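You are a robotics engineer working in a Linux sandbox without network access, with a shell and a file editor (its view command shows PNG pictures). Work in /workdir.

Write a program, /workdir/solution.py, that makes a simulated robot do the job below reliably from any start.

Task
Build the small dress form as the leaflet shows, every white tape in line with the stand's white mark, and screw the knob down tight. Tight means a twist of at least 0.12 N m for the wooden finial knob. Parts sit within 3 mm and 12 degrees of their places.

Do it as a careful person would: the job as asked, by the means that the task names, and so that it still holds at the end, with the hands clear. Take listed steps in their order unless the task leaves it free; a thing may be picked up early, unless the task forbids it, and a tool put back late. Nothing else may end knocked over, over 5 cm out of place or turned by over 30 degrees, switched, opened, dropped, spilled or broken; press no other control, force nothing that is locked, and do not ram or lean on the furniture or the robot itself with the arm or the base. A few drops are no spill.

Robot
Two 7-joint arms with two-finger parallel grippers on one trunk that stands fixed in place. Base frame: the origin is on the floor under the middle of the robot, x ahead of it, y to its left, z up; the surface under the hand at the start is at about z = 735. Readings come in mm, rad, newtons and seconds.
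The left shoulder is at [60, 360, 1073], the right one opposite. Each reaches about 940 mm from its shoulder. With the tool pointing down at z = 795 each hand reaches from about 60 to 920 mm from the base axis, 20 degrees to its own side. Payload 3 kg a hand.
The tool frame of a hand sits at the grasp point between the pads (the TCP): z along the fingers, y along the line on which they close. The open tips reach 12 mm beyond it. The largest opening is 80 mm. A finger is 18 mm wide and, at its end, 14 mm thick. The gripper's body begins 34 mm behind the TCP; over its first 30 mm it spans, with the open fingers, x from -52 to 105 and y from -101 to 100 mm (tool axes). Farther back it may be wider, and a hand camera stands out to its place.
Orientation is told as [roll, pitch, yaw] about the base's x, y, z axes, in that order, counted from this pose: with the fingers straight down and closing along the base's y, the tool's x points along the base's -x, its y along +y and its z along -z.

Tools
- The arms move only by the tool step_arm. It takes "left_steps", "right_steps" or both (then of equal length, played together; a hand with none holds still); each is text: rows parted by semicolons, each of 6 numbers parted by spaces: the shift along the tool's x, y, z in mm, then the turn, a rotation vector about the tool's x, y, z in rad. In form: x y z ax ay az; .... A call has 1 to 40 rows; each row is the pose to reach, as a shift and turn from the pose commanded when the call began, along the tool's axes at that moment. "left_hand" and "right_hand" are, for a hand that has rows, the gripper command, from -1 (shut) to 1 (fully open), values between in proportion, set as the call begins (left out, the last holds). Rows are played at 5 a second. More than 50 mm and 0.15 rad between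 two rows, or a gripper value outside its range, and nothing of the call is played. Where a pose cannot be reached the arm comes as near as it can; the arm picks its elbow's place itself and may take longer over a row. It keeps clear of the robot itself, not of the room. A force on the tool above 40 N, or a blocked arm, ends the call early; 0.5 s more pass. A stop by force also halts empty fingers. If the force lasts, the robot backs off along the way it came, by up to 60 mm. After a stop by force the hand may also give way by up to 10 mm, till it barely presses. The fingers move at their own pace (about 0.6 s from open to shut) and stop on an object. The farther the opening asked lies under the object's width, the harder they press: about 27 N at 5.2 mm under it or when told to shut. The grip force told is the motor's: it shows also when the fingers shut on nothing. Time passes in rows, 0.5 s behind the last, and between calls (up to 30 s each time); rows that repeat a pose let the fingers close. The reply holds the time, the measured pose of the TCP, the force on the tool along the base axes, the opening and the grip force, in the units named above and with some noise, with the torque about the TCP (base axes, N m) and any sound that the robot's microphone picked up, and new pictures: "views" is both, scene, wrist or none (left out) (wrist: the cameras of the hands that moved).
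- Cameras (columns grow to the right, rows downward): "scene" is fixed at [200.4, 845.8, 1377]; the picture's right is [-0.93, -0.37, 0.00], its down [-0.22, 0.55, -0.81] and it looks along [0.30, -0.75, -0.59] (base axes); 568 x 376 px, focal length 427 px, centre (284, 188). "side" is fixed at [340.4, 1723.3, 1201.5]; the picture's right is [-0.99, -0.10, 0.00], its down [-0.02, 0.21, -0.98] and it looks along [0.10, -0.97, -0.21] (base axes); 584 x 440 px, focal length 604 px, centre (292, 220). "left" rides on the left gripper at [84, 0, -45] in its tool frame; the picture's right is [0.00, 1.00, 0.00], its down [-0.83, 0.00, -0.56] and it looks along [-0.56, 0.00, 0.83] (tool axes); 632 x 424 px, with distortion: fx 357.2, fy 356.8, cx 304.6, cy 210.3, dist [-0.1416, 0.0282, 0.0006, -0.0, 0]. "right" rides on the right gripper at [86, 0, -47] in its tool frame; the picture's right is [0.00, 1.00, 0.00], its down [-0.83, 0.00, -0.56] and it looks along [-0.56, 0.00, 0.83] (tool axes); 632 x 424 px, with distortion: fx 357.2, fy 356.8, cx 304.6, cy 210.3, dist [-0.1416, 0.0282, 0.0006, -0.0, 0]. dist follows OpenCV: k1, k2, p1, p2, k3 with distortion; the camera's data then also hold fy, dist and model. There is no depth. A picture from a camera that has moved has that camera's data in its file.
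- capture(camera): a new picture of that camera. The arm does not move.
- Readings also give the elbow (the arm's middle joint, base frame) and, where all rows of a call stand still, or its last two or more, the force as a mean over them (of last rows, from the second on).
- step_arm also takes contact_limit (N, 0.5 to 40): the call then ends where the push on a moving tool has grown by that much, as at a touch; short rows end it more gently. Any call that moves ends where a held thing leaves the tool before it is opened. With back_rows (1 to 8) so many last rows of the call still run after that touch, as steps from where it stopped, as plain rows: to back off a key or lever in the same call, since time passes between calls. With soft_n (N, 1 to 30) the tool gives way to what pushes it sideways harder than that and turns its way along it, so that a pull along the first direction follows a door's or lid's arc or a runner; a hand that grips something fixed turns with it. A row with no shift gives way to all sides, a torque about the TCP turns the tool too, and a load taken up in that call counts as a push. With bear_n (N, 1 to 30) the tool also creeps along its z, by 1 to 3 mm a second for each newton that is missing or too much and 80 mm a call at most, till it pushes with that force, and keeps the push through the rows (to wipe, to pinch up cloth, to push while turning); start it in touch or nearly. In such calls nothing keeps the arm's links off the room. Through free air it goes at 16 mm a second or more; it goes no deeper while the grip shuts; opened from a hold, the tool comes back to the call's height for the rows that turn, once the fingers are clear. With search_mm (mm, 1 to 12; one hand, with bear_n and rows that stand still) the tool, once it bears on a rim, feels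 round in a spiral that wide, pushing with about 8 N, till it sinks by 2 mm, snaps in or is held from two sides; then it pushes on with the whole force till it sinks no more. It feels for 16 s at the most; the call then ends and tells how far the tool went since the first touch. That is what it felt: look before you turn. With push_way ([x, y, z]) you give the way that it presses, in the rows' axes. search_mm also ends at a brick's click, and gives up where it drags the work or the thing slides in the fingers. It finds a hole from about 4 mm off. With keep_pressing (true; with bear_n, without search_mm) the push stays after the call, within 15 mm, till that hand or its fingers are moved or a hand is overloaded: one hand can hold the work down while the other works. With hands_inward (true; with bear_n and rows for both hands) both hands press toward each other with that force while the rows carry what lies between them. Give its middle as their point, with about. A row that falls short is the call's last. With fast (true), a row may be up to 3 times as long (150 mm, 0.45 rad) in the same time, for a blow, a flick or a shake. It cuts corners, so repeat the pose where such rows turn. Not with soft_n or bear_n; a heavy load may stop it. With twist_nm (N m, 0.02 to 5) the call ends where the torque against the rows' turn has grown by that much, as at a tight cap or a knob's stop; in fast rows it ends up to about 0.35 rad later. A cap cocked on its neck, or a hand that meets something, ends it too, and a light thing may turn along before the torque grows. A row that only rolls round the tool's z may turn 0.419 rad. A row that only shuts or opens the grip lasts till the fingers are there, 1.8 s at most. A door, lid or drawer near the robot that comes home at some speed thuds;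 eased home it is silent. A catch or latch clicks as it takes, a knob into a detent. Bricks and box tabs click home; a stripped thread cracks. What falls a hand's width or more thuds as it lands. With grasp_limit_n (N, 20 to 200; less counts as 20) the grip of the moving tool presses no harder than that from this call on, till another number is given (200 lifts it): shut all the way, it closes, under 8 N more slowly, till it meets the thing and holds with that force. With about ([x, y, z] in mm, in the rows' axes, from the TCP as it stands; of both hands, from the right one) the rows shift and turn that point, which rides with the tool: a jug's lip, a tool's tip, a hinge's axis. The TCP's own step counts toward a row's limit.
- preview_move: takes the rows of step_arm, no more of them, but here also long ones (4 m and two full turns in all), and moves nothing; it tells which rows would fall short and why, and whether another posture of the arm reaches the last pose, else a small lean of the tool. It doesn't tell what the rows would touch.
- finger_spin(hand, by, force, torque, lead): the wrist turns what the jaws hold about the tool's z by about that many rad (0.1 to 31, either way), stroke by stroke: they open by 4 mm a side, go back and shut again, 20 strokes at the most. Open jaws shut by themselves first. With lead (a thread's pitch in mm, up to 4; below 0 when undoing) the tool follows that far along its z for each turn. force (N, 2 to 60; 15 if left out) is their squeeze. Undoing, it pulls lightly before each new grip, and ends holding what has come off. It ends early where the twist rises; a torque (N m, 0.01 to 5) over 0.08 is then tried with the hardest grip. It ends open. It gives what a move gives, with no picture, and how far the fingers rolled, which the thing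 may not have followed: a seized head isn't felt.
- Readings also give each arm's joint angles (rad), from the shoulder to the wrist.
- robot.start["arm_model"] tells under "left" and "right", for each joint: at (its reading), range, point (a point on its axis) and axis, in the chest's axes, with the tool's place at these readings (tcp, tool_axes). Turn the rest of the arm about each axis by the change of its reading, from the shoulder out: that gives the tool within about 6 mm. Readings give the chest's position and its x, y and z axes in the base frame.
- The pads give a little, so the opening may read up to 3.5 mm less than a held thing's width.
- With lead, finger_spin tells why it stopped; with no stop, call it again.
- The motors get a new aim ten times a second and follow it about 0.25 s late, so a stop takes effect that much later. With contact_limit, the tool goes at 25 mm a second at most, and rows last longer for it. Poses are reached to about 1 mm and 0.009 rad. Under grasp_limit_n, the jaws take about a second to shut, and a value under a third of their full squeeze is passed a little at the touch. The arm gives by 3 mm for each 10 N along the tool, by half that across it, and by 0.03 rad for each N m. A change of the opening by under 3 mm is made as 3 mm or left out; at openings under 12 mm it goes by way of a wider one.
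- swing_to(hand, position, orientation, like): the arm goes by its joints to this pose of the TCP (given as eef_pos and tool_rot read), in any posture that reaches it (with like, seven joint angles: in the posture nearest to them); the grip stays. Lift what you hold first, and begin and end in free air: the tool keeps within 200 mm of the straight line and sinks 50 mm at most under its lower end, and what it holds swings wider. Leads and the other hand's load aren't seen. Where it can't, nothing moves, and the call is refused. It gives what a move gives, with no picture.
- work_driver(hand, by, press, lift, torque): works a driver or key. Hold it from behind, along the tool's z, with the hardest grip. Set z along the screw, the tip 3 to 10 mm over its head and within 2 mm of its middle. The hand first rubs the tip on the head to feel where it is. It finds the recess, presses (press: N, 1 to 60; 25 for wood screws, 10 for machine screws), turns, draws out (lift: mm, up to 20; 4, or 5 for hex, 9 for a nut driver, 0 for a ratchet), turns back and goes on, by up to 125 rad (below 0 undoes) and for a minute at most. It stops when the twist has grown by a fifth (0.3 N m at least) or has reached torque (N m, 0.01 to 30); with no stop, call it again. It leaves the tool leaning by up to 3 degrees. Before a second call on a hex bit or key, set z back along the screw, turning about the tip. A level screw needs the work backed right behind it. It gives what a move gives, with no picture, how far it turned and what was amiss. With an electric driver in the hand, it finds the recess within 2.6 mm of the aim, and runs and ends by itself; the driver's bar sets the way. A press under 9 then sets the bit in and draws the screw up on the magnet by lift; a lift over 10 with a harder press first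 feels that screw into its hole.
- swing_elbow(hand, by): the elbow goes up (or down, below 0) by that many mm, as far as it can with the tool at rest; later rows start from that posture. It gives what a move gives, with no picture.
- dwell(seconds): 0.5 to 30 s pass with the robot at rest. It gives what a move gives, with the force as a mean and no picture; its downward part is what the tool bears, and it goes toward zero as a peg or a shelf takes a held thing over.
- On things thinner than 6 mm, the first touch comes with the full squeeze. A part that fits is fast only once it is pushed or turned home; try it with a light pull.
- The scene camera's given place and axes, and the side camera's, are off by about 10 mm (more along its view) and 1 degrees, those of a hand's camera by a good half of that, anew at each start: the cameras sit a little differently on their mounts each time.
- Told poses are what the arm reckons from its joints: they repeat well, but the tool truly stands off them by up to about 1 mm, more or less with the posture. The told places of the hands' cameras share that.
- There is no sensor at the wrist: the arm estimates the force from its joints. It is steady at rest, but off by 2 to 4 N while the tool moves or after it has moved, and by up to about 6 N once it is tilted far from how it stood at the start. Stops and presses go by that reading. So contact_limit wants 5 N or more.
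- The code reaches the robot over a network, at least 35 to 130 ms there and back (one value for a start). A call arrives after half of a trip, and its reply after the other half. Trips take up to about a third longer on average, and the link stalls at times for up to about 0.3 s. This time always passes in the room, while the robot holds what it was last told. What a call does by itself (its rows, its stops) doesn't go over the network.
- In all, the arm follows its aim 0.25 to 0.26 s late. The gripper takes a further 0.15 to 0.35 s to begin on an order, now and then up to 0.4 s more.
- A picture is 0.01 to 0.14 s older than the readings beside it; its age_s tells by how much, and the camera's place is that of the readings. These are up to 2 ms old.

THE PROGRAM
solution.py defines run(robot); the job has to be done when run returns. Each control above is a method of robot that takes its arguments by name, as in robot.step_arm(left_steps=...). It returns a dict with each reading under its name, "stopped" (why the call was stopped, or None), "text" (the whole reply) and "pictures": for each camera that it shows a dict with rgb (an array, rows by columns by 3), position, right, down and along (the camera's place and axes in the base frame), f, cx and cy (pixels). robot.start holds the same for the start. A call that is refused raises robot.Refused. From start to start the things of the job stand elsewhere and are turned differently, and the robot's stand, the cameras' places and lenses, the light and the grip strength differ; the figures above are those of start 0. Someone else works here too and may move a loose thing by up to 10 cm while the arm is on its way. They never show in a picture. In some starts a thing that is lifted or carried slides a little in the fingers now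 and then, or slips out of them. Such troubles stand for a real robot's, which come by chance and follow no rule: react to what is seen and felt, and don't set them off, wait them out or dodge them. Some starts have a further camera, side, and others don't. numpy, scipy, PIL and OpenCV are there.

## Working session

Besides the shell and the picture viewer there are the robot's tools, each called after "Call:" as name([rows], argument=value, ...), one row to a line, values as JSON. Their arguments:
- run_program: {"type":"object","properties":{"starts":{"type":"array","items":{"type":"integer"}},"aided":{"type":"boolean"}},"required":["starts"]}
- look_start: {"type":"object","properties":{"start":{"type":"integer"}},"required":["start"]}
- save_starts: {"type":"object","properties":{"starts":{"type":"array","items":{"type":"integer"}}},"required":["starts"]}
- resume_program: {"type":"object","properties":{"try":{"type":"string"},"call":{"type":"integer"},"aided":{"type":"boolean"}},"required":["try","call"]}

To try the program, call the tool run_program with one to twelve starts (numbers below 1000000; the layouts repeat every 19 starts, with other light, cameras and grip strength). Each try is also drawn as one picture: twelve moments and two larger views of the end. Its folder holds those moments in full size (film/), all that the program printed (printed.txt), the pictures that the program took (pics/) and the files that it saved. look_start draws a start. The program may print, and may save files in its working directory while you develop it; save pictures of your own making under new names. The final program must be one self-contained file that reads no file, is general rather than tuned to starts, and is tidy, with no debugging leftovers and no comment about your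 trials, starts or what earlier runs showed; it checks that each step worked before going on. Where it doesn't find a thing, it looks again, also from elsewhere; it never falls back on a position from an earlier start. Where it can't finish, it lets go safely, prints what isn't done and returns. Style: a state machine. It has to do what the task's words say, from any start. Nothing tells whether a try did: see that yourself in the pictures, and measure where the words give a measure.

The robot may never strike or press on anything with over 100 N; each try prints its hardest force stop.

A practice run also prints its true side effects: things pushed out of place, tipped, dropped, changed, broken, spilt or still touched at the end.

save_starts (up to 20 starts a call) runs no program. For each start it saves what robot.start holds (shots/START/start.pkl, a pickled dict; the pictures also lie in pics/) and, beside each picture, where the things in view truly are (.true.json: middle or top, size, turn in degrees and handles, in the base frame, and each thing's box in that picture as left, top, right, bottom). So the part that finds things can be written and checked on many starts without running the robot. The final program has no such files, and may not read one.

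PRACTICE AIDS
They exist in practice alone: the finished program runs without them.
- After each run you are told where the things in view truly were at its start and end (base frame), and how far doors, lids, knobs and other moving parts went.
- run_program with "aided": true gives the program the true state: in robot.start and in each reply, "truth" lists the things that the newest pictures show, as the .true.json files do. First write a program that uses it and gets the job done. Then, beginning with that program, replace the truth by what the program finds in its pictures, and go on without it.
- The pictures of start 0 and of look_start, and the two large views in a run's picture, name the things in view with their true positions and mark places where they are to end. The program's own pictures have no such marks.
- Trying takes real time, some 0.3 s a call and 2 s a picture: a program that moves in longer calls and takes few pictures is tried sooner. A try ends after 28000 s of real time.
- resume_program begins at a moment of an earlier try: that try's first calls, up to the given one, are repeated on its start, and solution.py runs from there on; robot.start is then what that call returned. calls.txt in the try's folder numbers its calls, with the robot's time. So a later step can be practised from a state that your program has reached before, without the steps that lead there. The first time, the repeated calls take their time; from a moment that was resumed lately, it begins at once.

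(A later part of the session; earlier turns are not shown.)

```bash
cd /workdir; ls runs/055_start143 | head -100; cat runs/055_start143/printed.txt | tail -30; tail -60 runs/055_start143/log.txt | cut -c1-220
```

```text
calls.txt
film
film.png
k050_column.jpg
k054_greenslice.jpg
k057_greenslice.jpg
k066_greenslice.jpg
k071_column.jpg
k074_column.jpg
k079_column.jpg
k079_stand.jpg
k082_column.jpg
k086_column.jpg
k089_purpleslice.jpg
k092_purpleslice.jpg
k097_purpleslice.jpg
k097_stand.jpg
k100_purpleslice.jpg
k106_purpleslice.jpg
k109_blueslice.jpg
k112_blueslice.jpg
k117_blueslice.jpg
k117_stand.jpg
k120_blueslice.jpg
k126_blueslice.jpg
k129_tealslice.jpg
k132_tealslice.jpg
k137_stand.jpg
k137_tealslice.jpg
k140_tealslice.jpg
k146_tealslice.jpg
k149_greenslice.jpg
k152_greenslice.jpg
k178_greenslice.jpg
k182_greenslice.jpg
k185_greenslice.jpg
k190_greenslice.jpg
k190_stand.jpg
k193_greenslice.jpg
k199_greenslice.jpg
k202_yellowslice.jpg
k205_yellowslice.jpg
k210_stand.jpg
k210_yellowslice.jpg
k213_yellowslice.jpg
k219_yellowslice.jpg
k222_orangeslice.jpg
k225_orangeslice.jpg
k230_orangeslice.jpg
k230_stand.jpg
k233_orangeslice.jpg
k239_orangeslice.jpg
k242_redslice.jpg
k245_redslice.jpg
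k250_redslice.jpg
k250_stand.jpg
k253_redslice.jpg
k259_redslice.jpg
k262_pinkslice.jpg
k265_pinkslice.jpg
k270_pinkslice.jpg
k270_stand.jpg
k273_pinkslice.jpg
k279_pinkslice.jpg
k282_neck.jpg
k285_neck.jpg
k310_neck.jpg
k314_neck.jpg
k317_neck.jpg
k322_neck.jpg
k322_stand.jpg
k325_neck.jpg
k329_neck.jpg
k332_neckcap.jpg
k335_neckcap.jpg
k340_neckcap.jpg
k340_stand.jpg
k343_neckcap.jpg
k347_neckcap.jpg
k350_knob.jpg
k353_knob.jpg
k358_knob.jpg
k358_stand.jpg
k360_knob.jpg
k360_stand.jpg
k363_knob.jpg
k367_knob.jpg
k367_stand.jpg
k369_knob.jpg
k369_stand.jpg
k372_knob.jpg
k376_knob.jpg
k397_knob.jpg
k419_knob.jpg
k441_knob.jpg
k452_knob.jpg
k472_knob.jpg
k483_knob.jpg
k490_knob.jpg
k512_knob.jpg
green slice: it was set aside to be taken anew
column: on the stand
purple slice: on the stand
blue slice: on the stand
teal slice: on the stand
green slice: the left arm didn't get where it should: stopped (left hand): the held thing left the tool; the commanded pose is now the measured one
green slice: on the stand
yellow slice: on the stand
orange slice: on the stand
red slice: on the stand
pink slice: on the stand
neck: the right arm didn't get where it should: stopped (right hand): the held thing left the tool; the commanded pose is now the measured one
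neck: on the stand
neck cap: on the stand
knob: it doesn't show in its place
knob: there is no room to take it
knob: there is no room to take it
knob: there is no room to take it
knob: there is no room to take it
knob: there is no room to take it
knob: there is no room to take it
Not done, as there is no room to take it. Not in place: knob
530  949 1104 swing 0.04 [0.5 0.1 0.4 -0.0 -0.2 -0.2]
530  949 1104 TAKE_STOCK
530  949 1106 stand stand [578.0 -180.1 751.1] yaw 167 tilt 0 s0.85 ERR [-0.0 0.9] 0.3 T0
530  949 1106 seat knob [0.0 0.2 7.1 -0.1 0.0 0.1] merit 0.02 k530_knob.jpg
530  949 1109    topple 0 0 knob [526.9 -240.1 756.5] yaw 0 tilt 0 s0.75 ERR [-0.1 1.9 1.5]  T90 0.75
530  949 1109    topple 1.20 0.79 knob [526.9 -240.8 755.3] yaw 81 tilt 69 s0.74 ERR [-0.1 1.2 0.3]  T90 0.78
530  949 1109    topple 1.20 1.57 knob [526.9 -240.8 755.4] yaw 90 tilt 69 s0.86 ERR [-0.1 1.2 0.4]  T90 0.90
530  949 1114   knob [526.9 -240.8 755.4] yaw 90 tilt 69 s0.00 ERR [-0.1 1.2 0.4]  T90
531  959 1121 swing 0.04 [0.7 -0.1 0.1 -0.1 -0.2 -0.2]
531  959 1121 PLAN_NEXT
531  959 1121 RECOVER
533  962 1123 LOOK_ROUND
534  962 1123 swing 0.04 [0.7 -0.1 0.1 -0.1 -0.2 -0.2]
535  966 1127 swing 0.18 [0.5 -0.4 -0.1 -0.1 0.0 -0.2]
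537  969 1130 swing 0.05 [-0.3 0.0 0.0 -0.0 0.0 0.1]
539  970 1132 swing 0.00 [-0.4 0.5 0.5 -0.1 -0.1 0.2]
541  972 1134 swing 0.02 [-0.0 0.3 0.3 0.0 -0.2 0.1]
543  976 1137 swing 0.01 [0.2 -0.5 0.0 0.0 0.0 0.1]
544  980 1140 swing 0.23 [0.4 -0.1 -0.7 0.0 0.2 0.0]
546  983 1143 swing 0.02 [0.4 0.4 0.2 -0.2 0.1 0.1]
548  985 1147 swing 0.01 [-0.4 0.5 0.2 -0.2 0.1 0.0]
550  988 1151 swing 0.01 [0.4 0.2 -0.1 -0.2 0.1 0.0]
552  992 1154 swing 0.04 [0.6 0.3 -0.3 -0.2 -0.0 0.0]
552  992 1154 TAKE_STOCK
552  992 1156 stand stand [577.8 -180.0 751.2] yaw 167 tilt 0 s0.86 ERR [-0.2 1.0] 0.4 T0
552  992 1156 seat knob [0.0 -0.0 4.7 0.0 0.0 0.0] merit 0.02 k552_knob.jpg
552  992 1157    topple 0 0 knob [526.6 -239.9 756.5] yaw 0 tilt 0 s0.74 ERR [-0.4 2.1 1.5]  T90 0.74
552  992 1157    topple 1.20 1.57 knob [526.7 -240.6 755.3] yaw 92 tilt 69 s0.86 ERR [-0.3 1.4 0.3]  T90 0.90
552  992 1159   knob [526.7 -240.6 755.3] yaw 92 tilt 69 s0.00 ERR [-0.3 1.4 0.3]  T90
552  992 1159 LOOK_ROUND
553  997 1162 swing 0.04 [0.7 0.2 -0.5 -0.2 0.0 -0.1]
554 1001 1165 swing 0.04 [0.2 0.2 0.0 0.2 0.0 0.0]
556 1004 1169 swing 0.01 [0.2 -0.5 -0.1 0.0 -0.1 0.1]
557 1007 1171 swing 0.01 [-0.1 -0.1 -0.2 -0.3 0.1 0.2]
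559 1009 1174 swing 0.02 [0.4 -0.0 -0.3 0.2 0.2 0.1]
561 1011 1177 swing 0.03 [0.3 0.4 0.1 -0.2 -0.2 -0.1]
563 1014 1179 swing 0.02 [0.3 -0.1 -0.4 0.0 0.0 -0.1]
563 1014 1179 TAKE_STOCK
563 1014 1181 stand stand [577.9 -180.2 751.2] yaw 167 tilt 0 s0.87 ERR [-0.1 0.8] 0.3 T0
563 1014 1181 seat knob [0.0 -0.0 4.7 0.0 0.0 0.0] merit 0.02 k563_knob.jpg
563 1014 1183    topple 0 0 knob [526.8 -240.3 756.4] yaw -0 tilt 0 s0.77 ERR [-0.2 1.7 1.4]  T90 0.77
563 1014 1183    topple 1.20 1.57 knob [526.9 -241.2 755.3] yaw 92 tilt 69 s0.80 ERR [-0.1 0.8 0.3]  T90 0.84
563 1014 1183    topple 1.57 1.57 knob [526.8 -240.6 754.4] yaw 87 tilt 90 s0.82 ERR [-0.2 1.4 -0.6]  T90 0.86
563 1014 1187   knob [526.8 -240.6 754.4] yaw 87 tilt 90 s0.00 ERR [-0.2 1.4 -0.6]  T90
563 1014 1187 LOOK_ROUND
564 1026 1195 swing 0.05 [-0.1 -0.4 0.7 -0.1 -0.2 0.0]
566 1031 1201 swing 0.01 [-0.1 -0.1 0.1 -0.2 -0.0 0.1]
567 1034 1204 swing 0.02 [0.2 0.5 -0.1 0.0 -0.0 0.2]
569 1038 1207 swing 0.04 [-0.1 0.3 0.1 0.0 0.1 -0.1]
569 1038 1207 TAKE_STOCK
569 1038 1209 stand stand [578.0 -180.1 751.1] yaw 167 tilt 0 s0.83 ERR [0.0 0.9] 0.2 T0
569 1038 1210 seat knob [-0.2 0.6 6.0 -0.2 -0.1 -0.1] merit 0.02 k569_knob.jpg
569 1038 1213    topple 0 0 knob [526.9 -240.2 756.5] yaw -0 tilt 0 s0.74 ERR [-0.1 1.8 1.5]  T90 0.74
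569 1038 1213    topple 1.20 1.57 knob [526.8 -240.5 755.3] yaw 91 tilt 69 s0.86 ERR [-0.2 1.5 0.3]  T90 0.90
569 1038 1218   knob [526.8 -240.5 755.3] yaw 91 tilt 69 s0.00 ERR [-0.2 1.5 0.3]  T90
570 1049 1226 swing 0.04 [0.1 0.1 0.0 0.0 0.1 -0.1]
570 1049 1226 PLAN_NEXT
570 1049 1226 GIVE_UP
571 1050 1227 swing 0.04 [0.1 0.1 0.0 0.0 0.1 -0.1]
571 1050 1227 end
```

```bash
cd /workdir; wc -l src/*; cat src/60_job.py
```

```text
   97 src/00_head.py
  154 src/10_shapes.py
  280 src/20_vision.py
  349 src/30_find.py
  217 src/40_arm.py
  211 src/50_plan.py
  566 src/60_job.py
 1874 total
# ---------------------------------------------------------------- the job

class State(Enum):
    LOOK_ROUND = auto()
    CALIBRATE = auto()
    TAKE_STOCK = auto()
    PLAN_NEXT = auto()
    APPROACH = auto()
    GRASP = auto()
    SET_ASIDE = auto()
    ALIGN = auto()
    THREAD = auto()
    LET_GO = auto()
    INSPECT = auto()
    STEADY_FORM = auto()
    SCREW = auto()
    TIGHTEN = auto()
    RELEASE = auto()
    RECOVER = auto()
    GIVE_UP = auto()
    DONE = auto()


# Places of the left camera (x, y, yaw, pitch, roll); those of later rounds count from the board's middle.
ROUNDS = [[(420, 90, 0, 24, 0), (600, 90, 0, 24, 0), (600, 320, 0, 24, 10), (420, 320, 0, 24, 10)],
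          [(-90, 130, -60, 24, 0), (130, 150, -110, 24, 0), (130, 420, -30, 24, 0), (-40, 450, 0, 24, 0)],
          [(-60, 20, 0, 40, 0), (160, 20, -20, 20, 0), (160, 300, 20, 20, 0), (0, 300, 20, 40, 0)]]
TRIES_A_PART = 7
# What is added to the leaflet's outline, which is itself drawn wide; the narrow berths are for cornered parts.
LEAFLET_BERTHS = (8, -2, -12)
TOUCH_N = 8
# How far below the rod's tip a part's foot is led, and how far it has to get before it is let go.
THREAD_DEPTH = {CAP: (14.0, 8.0), KNOB: (6.0, 2.3)}
KNOB_OPENING = KNOB.size[0] + 12
SINK_A_STROKE = 0.8 * STROKE / (2 * np.pi)
TIGHT_NM = 0.12
WAIST_SQUEEZE = 11.0
STAND_FROM_ABOVE = np.array([30, 30, 0.2, 0.002, 0.002, 0.04])
STAND_FROM_THE_SIDE = np.array([0.7, 0.7, 3, 0.005, 0.005, 0.01])
AIMS_ASIDE = np.array([(0, 0, 0), (0, 0, 0), (1.0, 1.2, 0), (-1.0, -1.2, 0), (-1.5, 1.0, 0), (1.5, -1.0, 0)])


class Builder:
    """The state machine: each state is the method of its name, which returns the next state."""

    def __init__(self, robot):
        self.arms = [Arm(robot, "left"), Arm(robot, "right")]
        self.board = self.stand = self.plan = self.held = self.taken_at = None
        self.subject, self.holder, self.knob = ORDER[0], None, None
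        self.leaflet = np.empty((0, 3))
        self.views, self.round = [], 0
        self.loose, self.stacked = {}, []
        self.within_reach, self.failed, self.tries = set(), [], Counter()
        self.touches, self.trouble = 0, ""

    def run(self, state=State.LOOK_ROUND):
        """Whatever breaks a state off, be it a setback or a refused call, must not leave the hands in the work."""
        while state is not State.DONE:
            snapshot(self, state)  #dbg
            try:
                state = getattr(self, state.name.lower())()
            except Exception as error:
                if not isinstance(error, Setback): import traceback; print(traceback.format_exc())  #dbg
                state = self.another_try(str(error), State.RECOVER)

    def another_try(self, trouble, state):
        """Counts a try for the part in hand; leads to the state as long as it has tries left."""
        print(f"{self.subject.name}: {trouble}")
        self.trouble = trouble
        self.tries[self.subject] += 1
        return state if self.tries[self.subject] < TRIES_A_PART else State.GIVE_UP

    @property
    def due(self):
        """The part whose turn it is."""
        return ORDER[len(self.stacked)]

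    @property
    def arm(self):
        return self.plan.arm

    def surroundings(self, arm, without=(), stacked=None, berth=LEAFLET_BERTHS[0]):
        """What is in an arm's way, leaving out some loose parts."""
        obstacles = [balls(self.leaflet, berth)]
        for other in self.arms:
            obstacles.append(balls(other.chain.shoulder + np.outer(np.arange(-300, 61, 60), UP), 65))
            if other is not arm:
                obstacles.append(other.chain.bulk(other.joints))
        if self.stand:
            load = [shape.points[::3] + SEAT[shape] * UP for shape in (self.stacked if stacked is None else stacked)]
            obstacles.append(balls(apply(self.stand.pose, np.concatenate([self.stand.shape.points[::2], *load])), 2))
            obstacles.append(balls(apply(self.stand.pose, np.outer(np.arange(20, ROD_TOP - 8, 6), UP)), 10))
        obstacles += [balls(thing.hull[::3], 1) for shape, thing in self.loose.items() if shape not in without]
        return Surroundings(self.board, obstacles)

    def look(self, arm):
        """A picture in which what the arm holds is left out."""
        view = arm.look()
        if self.held and arm is self.arm:
            view.hide(apply(arm.pose, self.held.hull), 6)
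        return view

    # ------------------------------------------------------------ finding out where things are

    def look_round(self):
        if self.round == len(ROUNDS):
            self.trouble = f"the {self.due.name if self.stand else 'stand'} is nowhere to be seen"
            return State.GIVE_UP
        for arm in self.arms:
            arm.park()
        for arm in self.arms:
            x0, y0 = self.board[:2, 3] if self.round else (0, 0)
            for x, y, *angles in ROUNDS[self.round]:
                pose = arm.vantage(x0 + x, y0 + arm.side * y, *angles)
                if self.round == 0 or self.surroundings(arm).rehearse(arm, [[pose]], 80) < np.inf:
                    arm.travel(pose)
                    self.views.append(self.look(arm))
            arm.park()
        self.round += 1
        return State.TAKE_STOCK if all(arm.camera.calibrated for arm in self.arms) else State.CALIBRATE

    def calibrate(self):
        """Finds how the cameras really sit, with more pictures from all round the stand."""
        for arm in self.arms:
            arm.camera.balance_on([view for view in self.views if view.camera is arm.camera])
        self.board = find_board(self.views)
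        self.stand = find_bare_stand(self.views, self.search_area())
        if not self.stand:
            return State.LOOK_ROUND
        self.choose_rests()
        for arm in self.arms:
            for yaw in (10, -80, -170):
                arm.travel(tool_pose([*self.stand.pose[:2, 3], TIP_Z + 35], arm.side * yaw * DEGREE))
                self.views.append(arm.look())
            arm.park()
            own = [view for view in self.views if view.camera is arm.camera]
            resolve(agree(sightings_in(own, [self.stand.shape, *ORDER], self.search_area())), [arm.camera])
            arm.camera.calibrated = True
            note(arm.hand, offset(arm.camera.correction, np.eye(4)) * [1, 1, 1, 57.3, 57.3, 57.3])  #dbg
        self.board = find_board(self.views)
        return State.TAKE_STOCK

    def search_area(self):
        """The cells of GRID in which parts may lie; it widens from round to round."""
        area = beyond(self.board, GRID) < 70 * self.round
        if len(self.leaflet):
            foot = self.leaflet[self.leaflet[:, 2] == TABLE_Z]
            area &= GRID[..., 0] < np.interp(GRID[..., 1], foot[:, 1], foot[:, 0] + 50, np.inf, np.inf)
        return area

    def choose_rests(self):
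        """Lets the arms wait well to the sides of the stand."""
        y = self.stand.pose[1, 3]
        self.arms[0].rest_y = max(y + 380, 480)
        self.arms[1].rest_y = max(min(y - 380, -450), self.board[1, 3] - BOARD_SIZE[1] / 2 - 10)
        for arm in self.arms:
            arm.park()

    def take_stock(self):
        if len(self.stacked) < 2:
            stand = find_bare_stand(self.views, self.search_area())
        else:
            stand = find_loaded_stand(self.views, self.search_area(), Stand(self.stacked), self.stand.pose)
        if not stand:
            return State.LOOK_ROUND
        note('stand', against(stand))  #dbg
        self.stand = Thing(Stand(self.stacked), stand.pose)
        if not self.held and self.due_is_on(self.views):
            return self.count_as_on()
        views = [view.without(map(self.stand.place, self.stand.shape.bodies)) for view in self.views]
        wanted = [shape for shape in ORDER[len(self.stacked):] if not (self.held and shape is self.held.shape)]
        self.loose = {shape: downhill(thing) for shape, thing in find_parts(views, self.search_area(), wanted).items()}
        for thing in self.loose.values(): note(' ', against(thing))  #dbg
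        if not len(self.leaflet):
            self.leaflet = find_leaflet(views, self.board, self.loose.values())
        missing = [shape for shape in wanted if shape not in self.loose]
        rounds = min(max(1 + bool(missing), self.tries[self.subject] - 1), len(ROUNDS))
        if self.due in missing or self.round < rounds:
            return State.LOOK_ROUND
        self.within_reach.clear()
        self.choose_rests()
        if self.held:
            return State.ALIGN if self.plan.direct and self.tries[self.subject] % 3 else State.SET_ASIDE
        return State.PLAN_NEXT

    # ------------------------------------------------------------ taking a part

    def plan_for(self, shape, direct, berth=LEAFLET_BERTHS[0]):
        """A direct plan reckons with things as they will be at the part's turn, the other kind as they are."""
        before = ORDER[:ORDER.index(shape)] if direct else self.stacked
        around = {arm: self.surroundings(arm, [shape, *before], before, berth) for arm in self.arms}
        return plan_pick(self.loose[shape], self.stand, around, direct, self.failed)

    def plans(self):
        """Plans for the next move, or None for those that fail, in the order in which they are wanted."""
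        for shape in ORDER[len(self.stacked) + 1:]:
            if shape in self.loose and shape not in self.within_reach:
                self.within_reach.add(shape)
                if not self.plan_for(shape, True):
                    yield from (self.plan_for(shape, False, berth) for berth in LEAFLET_BERTHS)
        yield self.plan_for(self.due, True)
        yield from (self.plan_for(self.due, False, berth) for berth in LEAFLET_BERTHS)
        place = self.loose[self.due].pose
        for neighbour in sorted(self.loose.values(), key=lambda thing: apart(thing.pose, place))[1:]:
            if apart(neighbour.pose, place) < 110:
                yield self.plan_for(neighbour.shape, False)

    def plan_next(self):
        """Parts that couldn't go straight onto the rod are moved aside early, while the rod is still bare."""
        self.subject = self.due
        if self.due not in self.loose:
            return State.RECOVER
        plan = next(filter(None, self.plans()), None)
        if not plan:
            raise Setback("there is no room to take it")
        self.plan, self.subject = plan, plan.shape
        note('plan', plan.arm.hand, plan.shape.name, plan.direct, plan.opening, angles(self.loose[plan.shape].pose @ plan.grip))  #dbg
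        return State.APPROACH

    def grasp_pose(self):
        return clear_of_table(self.loose[self.plan.shape], self.plan.grip, self.plan.opening,
                              self.surroundings(self.arm))[0]

    def find_again(self, reach):
        """Checks that the planned part lies where it did and measures its place; returns the picture."""
        shape, view = self.plan.shape, self.arm.look()
        thing = refit(self.loose[shape], view, reach)
        note('seen', against(thing), 'merit', merit(thing, [view]), keep(view, [thing]))  #dbg
        step = offset(thing.pose, self.loose[shape].pose)
        if merit(thing, [view]) < (0.3 if is_toppled(thing) else 0.45) or norm(step[:2]) > 1.5 * reach:
            raise Setback("it isn't where it was")
        self.loose[shape] = thing
        return view

    def approach(self):
        arm, shape, pose = self.arm, self.plan.shape, self.grasp_pose()
        self.failed.append((arm, pose))
        arm.travel(shifted(pose, 60 * UP), opening=self.plan.opening)
        view = self.find_again(6)
        if shape.taped and self.plan.direct and tape_contrast(self.loose[shape], view) < 0.15:
            raise Setback("its tape doesn't show on top, at the front")
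        pose = self.grasp_pose()
        arm.move(shifted(pose, 32 * UP))
        if arm.feel(pose, TOUCH_N) and arm.pose[2, 3] > pose[2, 3] + 3:
            raise Setback("a finger touched something on the way down")
        return State.GRASP

    def grasp(self):
        arm, shape = self.arm, self.plan.shape
        view = arm.look().bare(arm.pose)
        thing = Thing(shape, inverse(arm.pose) @ self.loose[shape].pose, np.array([5, 5, 1, 0.02, 0.02, 0.1]))
        fit([(thing, view)], 3)
        note('between', thing.support, offset(thing.pose, thing.expected), keep(view, [thing]))  #dbg
        if thing.support < 0.3:
            raise Setback("it isn't between the fingers")
        arm.shut()
        self.held, self.taken_at = thing, arm.pose
        note('width', arm.width, arm.force)  #dbg
        self.check_grip()
        del self.loose[shape]
        arm.rise()
        self.check_grip()
        self.failed.pop()
        return State.ALIGN if self.plan.direct else State.SET_ASIDE

    def is_holding(self):
        return self.arm.width > 0.4 * self.held.shape.size.min()

    def check_grip(self):
        if not self.is_holding():
            self.held = None
            raise Setback("it is not in the fingers")

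    def measure_held(self):
        """Finds how the part sits in the fingers; returns the picture, with the part left out, or None."""
        self.check_grip()
        view = self.arm.look()
        local = view.bare(self.arm.pose)
        thing = find_in_hand(self.held.shape, self.held.pose, local, self.arm.width)
        note('held', against(thing, self.arm.pose), 'slid', offset(thing.pose, self.held.pose), self.arm.width, keep(local, [thing]))  #dbg
        if thing.support < max(0.28, 0.46 - 0.06 * self.tries[thing.shape]):
            return None
        self.held = thing
        view.hide(apply(self.arm.pose, thing.hull), 4)
        return view

    def open_clear(self):
        self.arm.set_fingers(np.ptp(apply(self.held.pose, self.held.shape.points)[:, 1]) + 12, rows=5)

    def clings(self):
        """Whether a felt slice hangs on an open finger. Where it looks so, the fingers shut to find out and keep it."""
        if not self.held.shape.taped or colour_share(self.held, self.arm.look().bare(self.arm.pose)) < 0.5:
            return False
        self.arm.shut()
        note('clings', self.arm.width)  #dbg
        if self.is_holding():
            return True
        self.open_clear()
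        return False

    def withdraw(self, rise):
        """Takes the open hand up, away from the part."""
        self.arm.move(shifted(self.arm.pose, rise * UP))
        if self.clings():
            raise Setback("it clings to a finger")
        self.held = None

    def put_down(self):
        """Lowers the held part until it touches a roomy spot of the board, or else its old place; tells its pose."""
        arm = self.arm
        pose = plan_set_down(arm, self.held, self.surroundings(arm), self.tries[self.held.shape])
        if pose is None:
            pose = shifted(self.taken_at, 5 * UP)
        arm.travel(shifted(pose, 20 * UP))
        self.check_grip()
        hand_low = apply(pose, hand_corners(arm.width))[:, 2].min()
        arm.feel(shifted(pose, (BOARD_Z - 3 - hand_low) * UP), TOUCH_N, pace=2.5)
        place = arm.pose @ self.held.pose
        self.open_clear()
        self.withdraw(60)
        return place

    def set_aside(self):
        """Moves the held part to where it is easy to take."""
        shape, place = self.held.shape, self.put_down()
        if tilt_of(place) > 20 * DEGREE:
            raise Setback("it could only be set down aslant")
        self.loose[shape] = Thing(shape, upright([*place[:2, 3], BOARD_Z], yaw_of(place)), FLAT)
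        self.find_again(10)
        self.arm.park()
        return self.another_try("it was set aside to be taken anew", State.PLAN_NEXT)

    # ------------------------------------------------------------ putting a part on the rod

    def measure_stand(self, view, spread=STAND_FROM_ABOVE):
        """Checks that the stand is where it was, and measures its place; the hips hide its mark later on."""
        stand = Thing(Stand(self.stacked), upright([*self.stand.pose[:2, 3], BOARD_Z], yaw_of(self.stand.pose)), spread)
        fit([(stand, view)], 6)
        note('stand', against(stand), 'mark', tape_contrast(stand, view), keep(view, [stand]))  #dbg
        if stand.support < 0.5 or (self.due in SLICES[:3] and tape_contrast(stand, view) < 0.3):
            raise Setback("the stand isn't where it was")
        self.stand = stand

    def aim(self, gap):
        return over_rod(self.arm, self.held.shape, inverse(self.held.pose), self.stand, gap)

    def align(self):
        """Brings the hole over the rod, measuring both in the same picture."""
        self.arm.travel(self.aim(18))
        for _ in range(4):
            view = self.measure_held()
            if not view or tilt_of(self.aim(0) @ frame(axes=TOOL_DOWN)) > 20 * DEGREE:
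                return State.SET_ASIDE
            self.measure_stand(view)
            miss = offset(self.aim(0), self.arm.pose)
            note('miss', miss)  #dbg
            if norm(miss[:2]) < 3 and norm(miss[3:]) < 3 * DEGREE:
                return State.THREAD
            self.arm.move(self.aim(14), pace=10)
        raise Setback("the hole doesn't stay over the rod")

    def thread(self):
        """Lowers the part until the rod is through it."""
        arm, shape = self.arm, self.held.shape
        aside = self.stand.pose[:3, :3] @ AIMS_ASIDE[self.touches % len(AIMS_ASIDE)]
        arm.move(shifted(self.aim(5), aside), pace=10)
        depth, enough = THREAD_DEPTH.get(shape, (20.0, 8.0))
        goal = shifted(self.aim(-depth), aside)
        arm.feel(goal, TOUCH_N, pace=2 if shape is KNOB else 3)
        note('thread', offset(arm.pose, goal), arm.force)  #dbg
        view = arm.look().bare(arm.pose)
        still = fit_in_hand(shape, self.held.pose, view, arm.width, STEADY, ignored=[DARK])
        note('still', against(still, arm.pose), offset(still.pose, self.held.pose), 'depth', TIP_Z - (arm.pose @ still.pose)[2, 3], keep(view, [still]))  #dbg
        if still.support > 0.5 * self.held.support and (arm.pose @ still.pose)[2, 3] < TIP_Z - enough:
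            return State.LET_GO
        self.touches += 1
        if self.touches % len(AIMS_ASIDE) == 0:
            raise Setback("it doesn't go onto the rod")
        return State.ALIGN

    def let_go(self):
        """Lets the part slide down the rod; one that clings is squeezed and let go again."""
        self.open_clear()
        for _ in range(6):
            if not self.clings():
                break
            self.open_clear()
        self.withdraw(TRAVEL_Z - self.arm.pose[2, 3])
        return State.INSPECT

    def due_is_on(self, views, play=3.0):
        """Whether the views show the due part in its place; with play, the knob may be at the top of its thread."""
        shape = self.due
        seat = self.stand.pose @ frame((SEAT[shape] + play * (shape is KNOB)) * UP)
        views = [view for view in views if in_sight(view, seat[:3, 3])]
        if not views:
            return False
        thing = Thing(shape, seat, np.array([0.7, 0.7, 10, 0.02, 0.02, 0.2]))
        fit([(thing, view) for view in views], 4)
        miss = offset(thing.pose, seat)
        note('seat', shape.name, miss, 'merit', merit(thing, views), keep(views[0], [thing]))  #dbg
        return (merit(thing, views) > 0.4 and norm(miss[:3]) < 3.5 + play
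                and (not shape.taped or abs(miss[5]) < 12 * DEGREE))

    def count_as_on(self):
        print(f"{self.due.name}: on the stand")
        self.touches = 0
        if self.due is KNOB:
            return State.STEADY_FORM
        self.stacked.append(self.due)
        return State.PLAN_NEXT

    def inspect(self):
        view = self.arm.look()
        self.arm.park()
        if not self.due_is_on([view]):
            raise Setback("it doesn't show in its place")
        return self.count_as_on()

    # ------------------------------------------------------------ screwing the knob down

    def steady_form(self):
        """Takes the form by its waist, so that it doesn't turn along with the knob.

        The grip is light, as a hard one may squeeze a slice out of line for as long as the knob doesn't clamp it.
        """
        hold = plan_hold(self.stand, {arm: self.surroundings(arm, stacked=ORDER) for arm in self.arms}, self.failed)
        if not hold:
            raise Setback("there is no room to hold the form")
        arm, (high, beside, waist) = hold.arm, way_to_waist(self.stand.pose @ hold.grip)
        note('hold', arm.hand, waist[:3, 2], hold.grip[:3, 2])  #dbg
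        self.failed.append((arm, waist))
        arm.travel(high, opening=80)
        arm.move(beside)
        self.measure_stand(arm.look(), STAND_FROM_THE_SIDE)
        _, beside, waist = way_to_waist(self.stand.pose @ hold.grip)
        arm.move(beside)
        self.holder = arm
        arm.move(waist, pace=10)
        opening = np.ptp(apply(inverse(hold.grip), WAIST.points + SEAT[WAIST] * UP)[:, 1]) - WAIST_SQUEEZE
        arm.set_fingers(opening, rows=8)
        note('waist', arm.width, 'asked', opening, arm.force, arm.torque * 100)  #dbg
        if arm.width < opening + 0.8:
            raise Setback("the form isn't between the fingers")
        self.knob = Thing(KNOB, self.stand.pose @ frame((SEAT[KNOB] + 4) * UP))
        self.turner.travel(over_knob(self.turner, self.knob.pose, -STROKE / 2, 25), opening=KNOB_OPENING)
        return State.SCREW

    @property
    def turner(self):
        return next(arm for arm in self.arms if arm is not self.holder)

    def measure_knob(self):
        """Looks at the knob from two sides and puts the open fingers round it; tells its height over its seat."""
        arm, views = self.turner, []
        for yaw in (-STROKE / 2, STROKE / 2):
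            arm.move(over_knob(arm, self.knob.pose, yaw, 25))
            views.append(arm.look())
        knob = Thing(KNOB, self.knob.pose, np.array([5, 5, 5, 0.01, 0.01, 0.01]))
        fit([(knob, view) for view in views], 5)
        note('knob', against(knob), 'merit', merit(knob, views), 'gap', knob.pose[2, 3] - BOARD_Z - SEAT[KNOB], keep(views[0], [knob]))  #dbg
        check = Thing(KNOB, knob.pose, knob.spread)
        fit([(check, views[-1])], 2)
        note('check', merit(check, views[-1:]))  #dbg
        if merit(check, views[-1:]) < 0.4:
            raise Setback("it doesn't show on top of the form")
        self.knob = knob
        arm.move(over_knob(arm, knob.pose, STROKE / 2, 0), pace=8)
        return knob.pose[2, 3] - BOARD_Z - SEAT[KNOB]

    def stroke(self, angle=STROKE, **options):
        """Turns the knob by a stroke of the wrist and goes back open; tells whether the stroke was cut short."""
        arm, start = self.turner, self.turner.pose
        arm.set_fingers(0, rows=4, grasp_limit_n=FULL_GRIP_N)
        if arm.width < 0.7 * KNOB.size[0]:
            raise Setback("it is not between the fingers")
        stopped = arm.roll(angle, **options)
        note('stroke', bool(stopped), arm.torque[2], arm.width, arm.force)  #dbg
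        arm.set_fingers(KNOB_OPENING, rows=4)
        arm.roll(offset(inverse(arm.pose) @ start, np.eye(4))[5])
        if stopped and "torque" not in stopped:
            raise Setback(stopped)
        return bool(stopped)

    def screw(self):
        """Runs the knob down until it is near the cap."""
        for _ in range(int((self.measure_knob() - 1.5) / SINK_A_STROKE)):
            self.stroke()
        return State.TIGHTEN

    def tighten(self):
        """Clamps the form, holds it hard and turns on till the fingers slip; two slow turns must then meet a twist."""
        gap = self.measure_knob()
        if gap > 3.5:
            raise Setback("it doesn't go down")
        for _ in range(int(gap / SINK_A_STROKE) + 2):
            self.stroke()
        self.holder.shut(FULL_GRIP_N)
        for strokes in (3, 2, 2, 2):
            for _ in range(strokes):
                self.stroke()
            if all(self.stroke(30 * DEGREE, twist_nm=1.7 * TIGHT_NM) for _ in range(2)):
                print("knob: tight")
                return State.RELEASE
        raise Setback("it doesn't get tight")

    def release(self):
        """Takes both hands away and checks that the form stands complete."""
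        arm = self.turner
        self.clear_hands()
        arm.travel(aloft(over_knob(arm, self.knob.pose, 0, 0)))
        view = arm.look()
        arm.park()
        self.measure_stand(view)
        if not self.due_is_on([view], play=0.0):
            raise Setback("it doesn't show in its place")
        print("The dress form is built.")
        return State.DONE

    # ------------------------------------------------------------ when something goes wrong

    def clear_hands(self):
        """Takes the hands up; one at the form's waist backs out when the other has left."""
        if self.holder:
            self.turner.set_fingers(KNOB_OPENING, rows=4)
            self.holder.set_fingers(80, rows=6)
        for arm in self.arms:
            if arm is not self.holder:
                arm.rise()
        if self.holder:
            self.turner.park()
            arm, self.holder = self.holder, None
            high, beside, _ = way_to_waist(arm.pose)
            arm.move(beside, pace=15)
            arm.move(high)
            arm.park()
        if self.held:
            self.arm.shut()
            self.held = self.held if self.is_holding() else None

    def recover(self):
        """Takes the hands up and starts looking anew."""
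        self.clear_hands()
        for arm in self.arms:
            if not (self.held and arm is self.arm):
                arm.set_fingers(80)
        self.views, self.round = [], 0
        return State.LOOK_ROUND

    def give_up(self):
        """Sets down what is held, takes the hands away and tells what isn't done."""
        try:
            self.clear_hands()
            if self.held:
                self.put_down()
            for arm in self.arms:
                arm.park()
        except Exception as error:
            print(f"Couldn't take the hands away: {error}.")
        print(f"Not done, as {self.trouble}. Not in place: "
              + ", ".join(shape.name for shape in ORDER[len(self.stacked):]))
        return State.DONE


def run(robot):
    Builder(robot).run()
```

```bash
cd /workdir; grep -n "" runs/055_start143/log.txt | awk '{split($1,a,":"); if (a[2]>=346 && a[2]<=378) print}' | cut -c1-240; sed -n 348,378p runs/055_start143/calls.txt | cut -c1-200
```

```text
345:347  609  763 swing 0.04 [0.1 -0.0 0.4 0.1 0.0 0.1]
346:347  609  763 seat neck cap [0.1 -0.4 2.8 0.4 -0.1 -0.0] merit 0.65 k347_neckcap.jpg
347:347  609  763 PLAN_NEXT
348:347  609  764 plan right knob True 38.80 [485.6 -30.9 760.0 0.0 -0.0 30.2]
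349:347  609  764 APPROACH
350:348  614  767 swing 0.14 [0.8 0.3 0.0 0.3 0.0 -0.3]
351:350  616  769 seen knob [485.2 -29.8 756.5] yaw -1 tilt 0 s0.98 ERR [-0.8 2.2 0.5]  T0 merit 0.98 k350_knob.jpg
352:352  619  772 GRASP
353:353  619  773 between 0.92 [-0.5 -0.6 -0.5 -0.0 -0.2 0.0] k353_knob.jpg
354:354  622  776 width 25.90 [-0.3 1.6 2.8]
355:355  625  780 ALIGN
356:356  627  784 swing 0.10 [0.8 -0.5 -0.5 0.2 -0.0 -0.2]
357:358  628  787 held knob [576.2 -176.3 1030.5] yaw 50 tilt 4 s0.77 ERR [0.2 2.7 -1.5]  T1 slid [-4.3 1.2 0.6 0.6 -3.7 0.0] 25.90 k358_knob.jpg
358:358  628  787 stand stand [577.3 -179.8 750.1] yaw 167 tilt 0 s0.75 ERR [-0.7 1.2] 0.0 T0 mark 0.01 k358_stand.jpg
359:358  628  787 miss [1.1 -3.3 -17.8 -3.4 1.2 -0.1]
360:360  630  790 held knob [577.1 -178.7 1025.8] yaw 50 tilt 1 s0.74 ERR [0.1 3.3 -1.2]  T4 slid [-0.0 -0.0 0.1 0.7 -0.2 -0.0] 25.90 k360_knob.jpg
361:360  630  790 stand stand [577.4 -179.4 750.1] yaw 167 tilt 0 s0.76 ERR [-0.6 1.6] 0.1 T0 mark -0.06 k360_stand.jpg
362:360  630  790 miss [0.3 -0.8 -13.3 0.5 0.7 -0.2]
363:360  630  790 THREAD
364:362  633  797    ! step_arm stopped in row 6 (right hand): the force on the tool changed by as much as was asked; the commanded pose now lies on the row's line, as far along as the tool got []
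365:362  633  797 thread [0.2 -0.3 4.7 0.1 -0.1 0.2] [-1.1 -0.5 2.6]
366:363  633  798 still knob [577.5 -179.6 1011.1] yaw 50 tilt 1 s0.66 ERR [0.5 3.4 -1.9]  T4 [-0.2 -0.1 0.1 0.9 -0.1 0.0] depth 1.36 k363_knob.jpg
367:363  633  798 ALIGN
368:365  635  801 swing 0.09 [0.7 0.1 -0.3 -0.2 -0.1 0.2]
369:367  636  804 held knob [578.5 -174.6 1026.5] yaw 50 tilt 1 s0.66 ERR [1.5 7.4 -5.5]  T4 slid [-5.1 -0.5 3.7 0.5 -0.3 0.0] 25.90 k367_knob.jpg
370:367  636  804 stand stand [577.2 -179.5 750.1] yaw 167 tilt 0 s0.76 ERR [-0.8 1.5] 0.1 T0 mark 0.05 k367_stand.jpg
371:367  636  804 miss [-1.2 -4.9 -13.9 -0.7 0.5 0.4]
372:369  637  807 held knob [576.9 -180.1 1026.3] yaw 50 tilt 1 s0.60 ERR [0.9 6.9 -5.7]  T5 slid [0.5 -0.4 0.3 0.3 -0.2 0.0] 25.90 k369_knob.jpg
373:369  637  807 stand stand [577.7 -179.8 750.1] yaw 167 tilt 0 s0.79 ERR [-0.3 1.2] 0.1 T0 mark -0.05 k369_stand.jpg
374:369  637  807 miss [0.9 0.3 -13.8 0.2 0.5 -0.0]
375:369  637  807 THREAD
376:371  640  811 thread [0.1 -0.0 1.0 0.2 -0.2 0.0] [-0.8 -0.2 5.2]
377:372  640  813 still knob [577.7 -179.4 1007.6] yaw 50 tilt 1 s0.61 ERR [1.7 7.6 -5.4]  T5 [-0.3 0.1 -0.1 0.5 0.0 0.0] depth 4.89 k372_knob.jpg
378:372  640  813 LET_GO
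379:373  642  816    ! step_arm None ['heard: thud, thud']
380:374  643  817 INSPECT
381:376  646  819 swing 0.03 [0.4 -0.4 0.0 0.2 0.0 0.0]
382:376  646  819 seat knob [0.0 -0.0 0.2 0.0 0.0 0.1] merit 0.01 k376_knob.jpg
383:376  646  819 RECOVER
384:378  648  821 LOOK_ROUND
348 613.9 s swing_to
349 615.8 s step_arm
350 615.9 s capture
351 616.9 s step_arm
352 619.3 s step_arm
353 619.3 s capture
354 622.4 s step_arm
355 624.7 s step_arm
356 627.1 s swing_to
357 628.3 s step_arm
358 628.3 s capture
359 629.5 s step_arm
360 629.5 s capture
361 630.7 s step_arm
362 632.7 s step_arm
363 632.7 s capture
364 634.0 s step_arm
365 634.9 s swing_to
366 636.0 s step_arm
367 636.1 s capture
368 637.3 s step_arm
369 637.4 s capture
370 638.6 s step_arm
371 640.4 s step_arm
372 640.4 s capture
373 642.2 s step_arm
374 643.4 s step_arm
375 643.5 s capture
376 645.7 s swing_to
377 646.9 s step_arm
378 648.5 s step_arm
```

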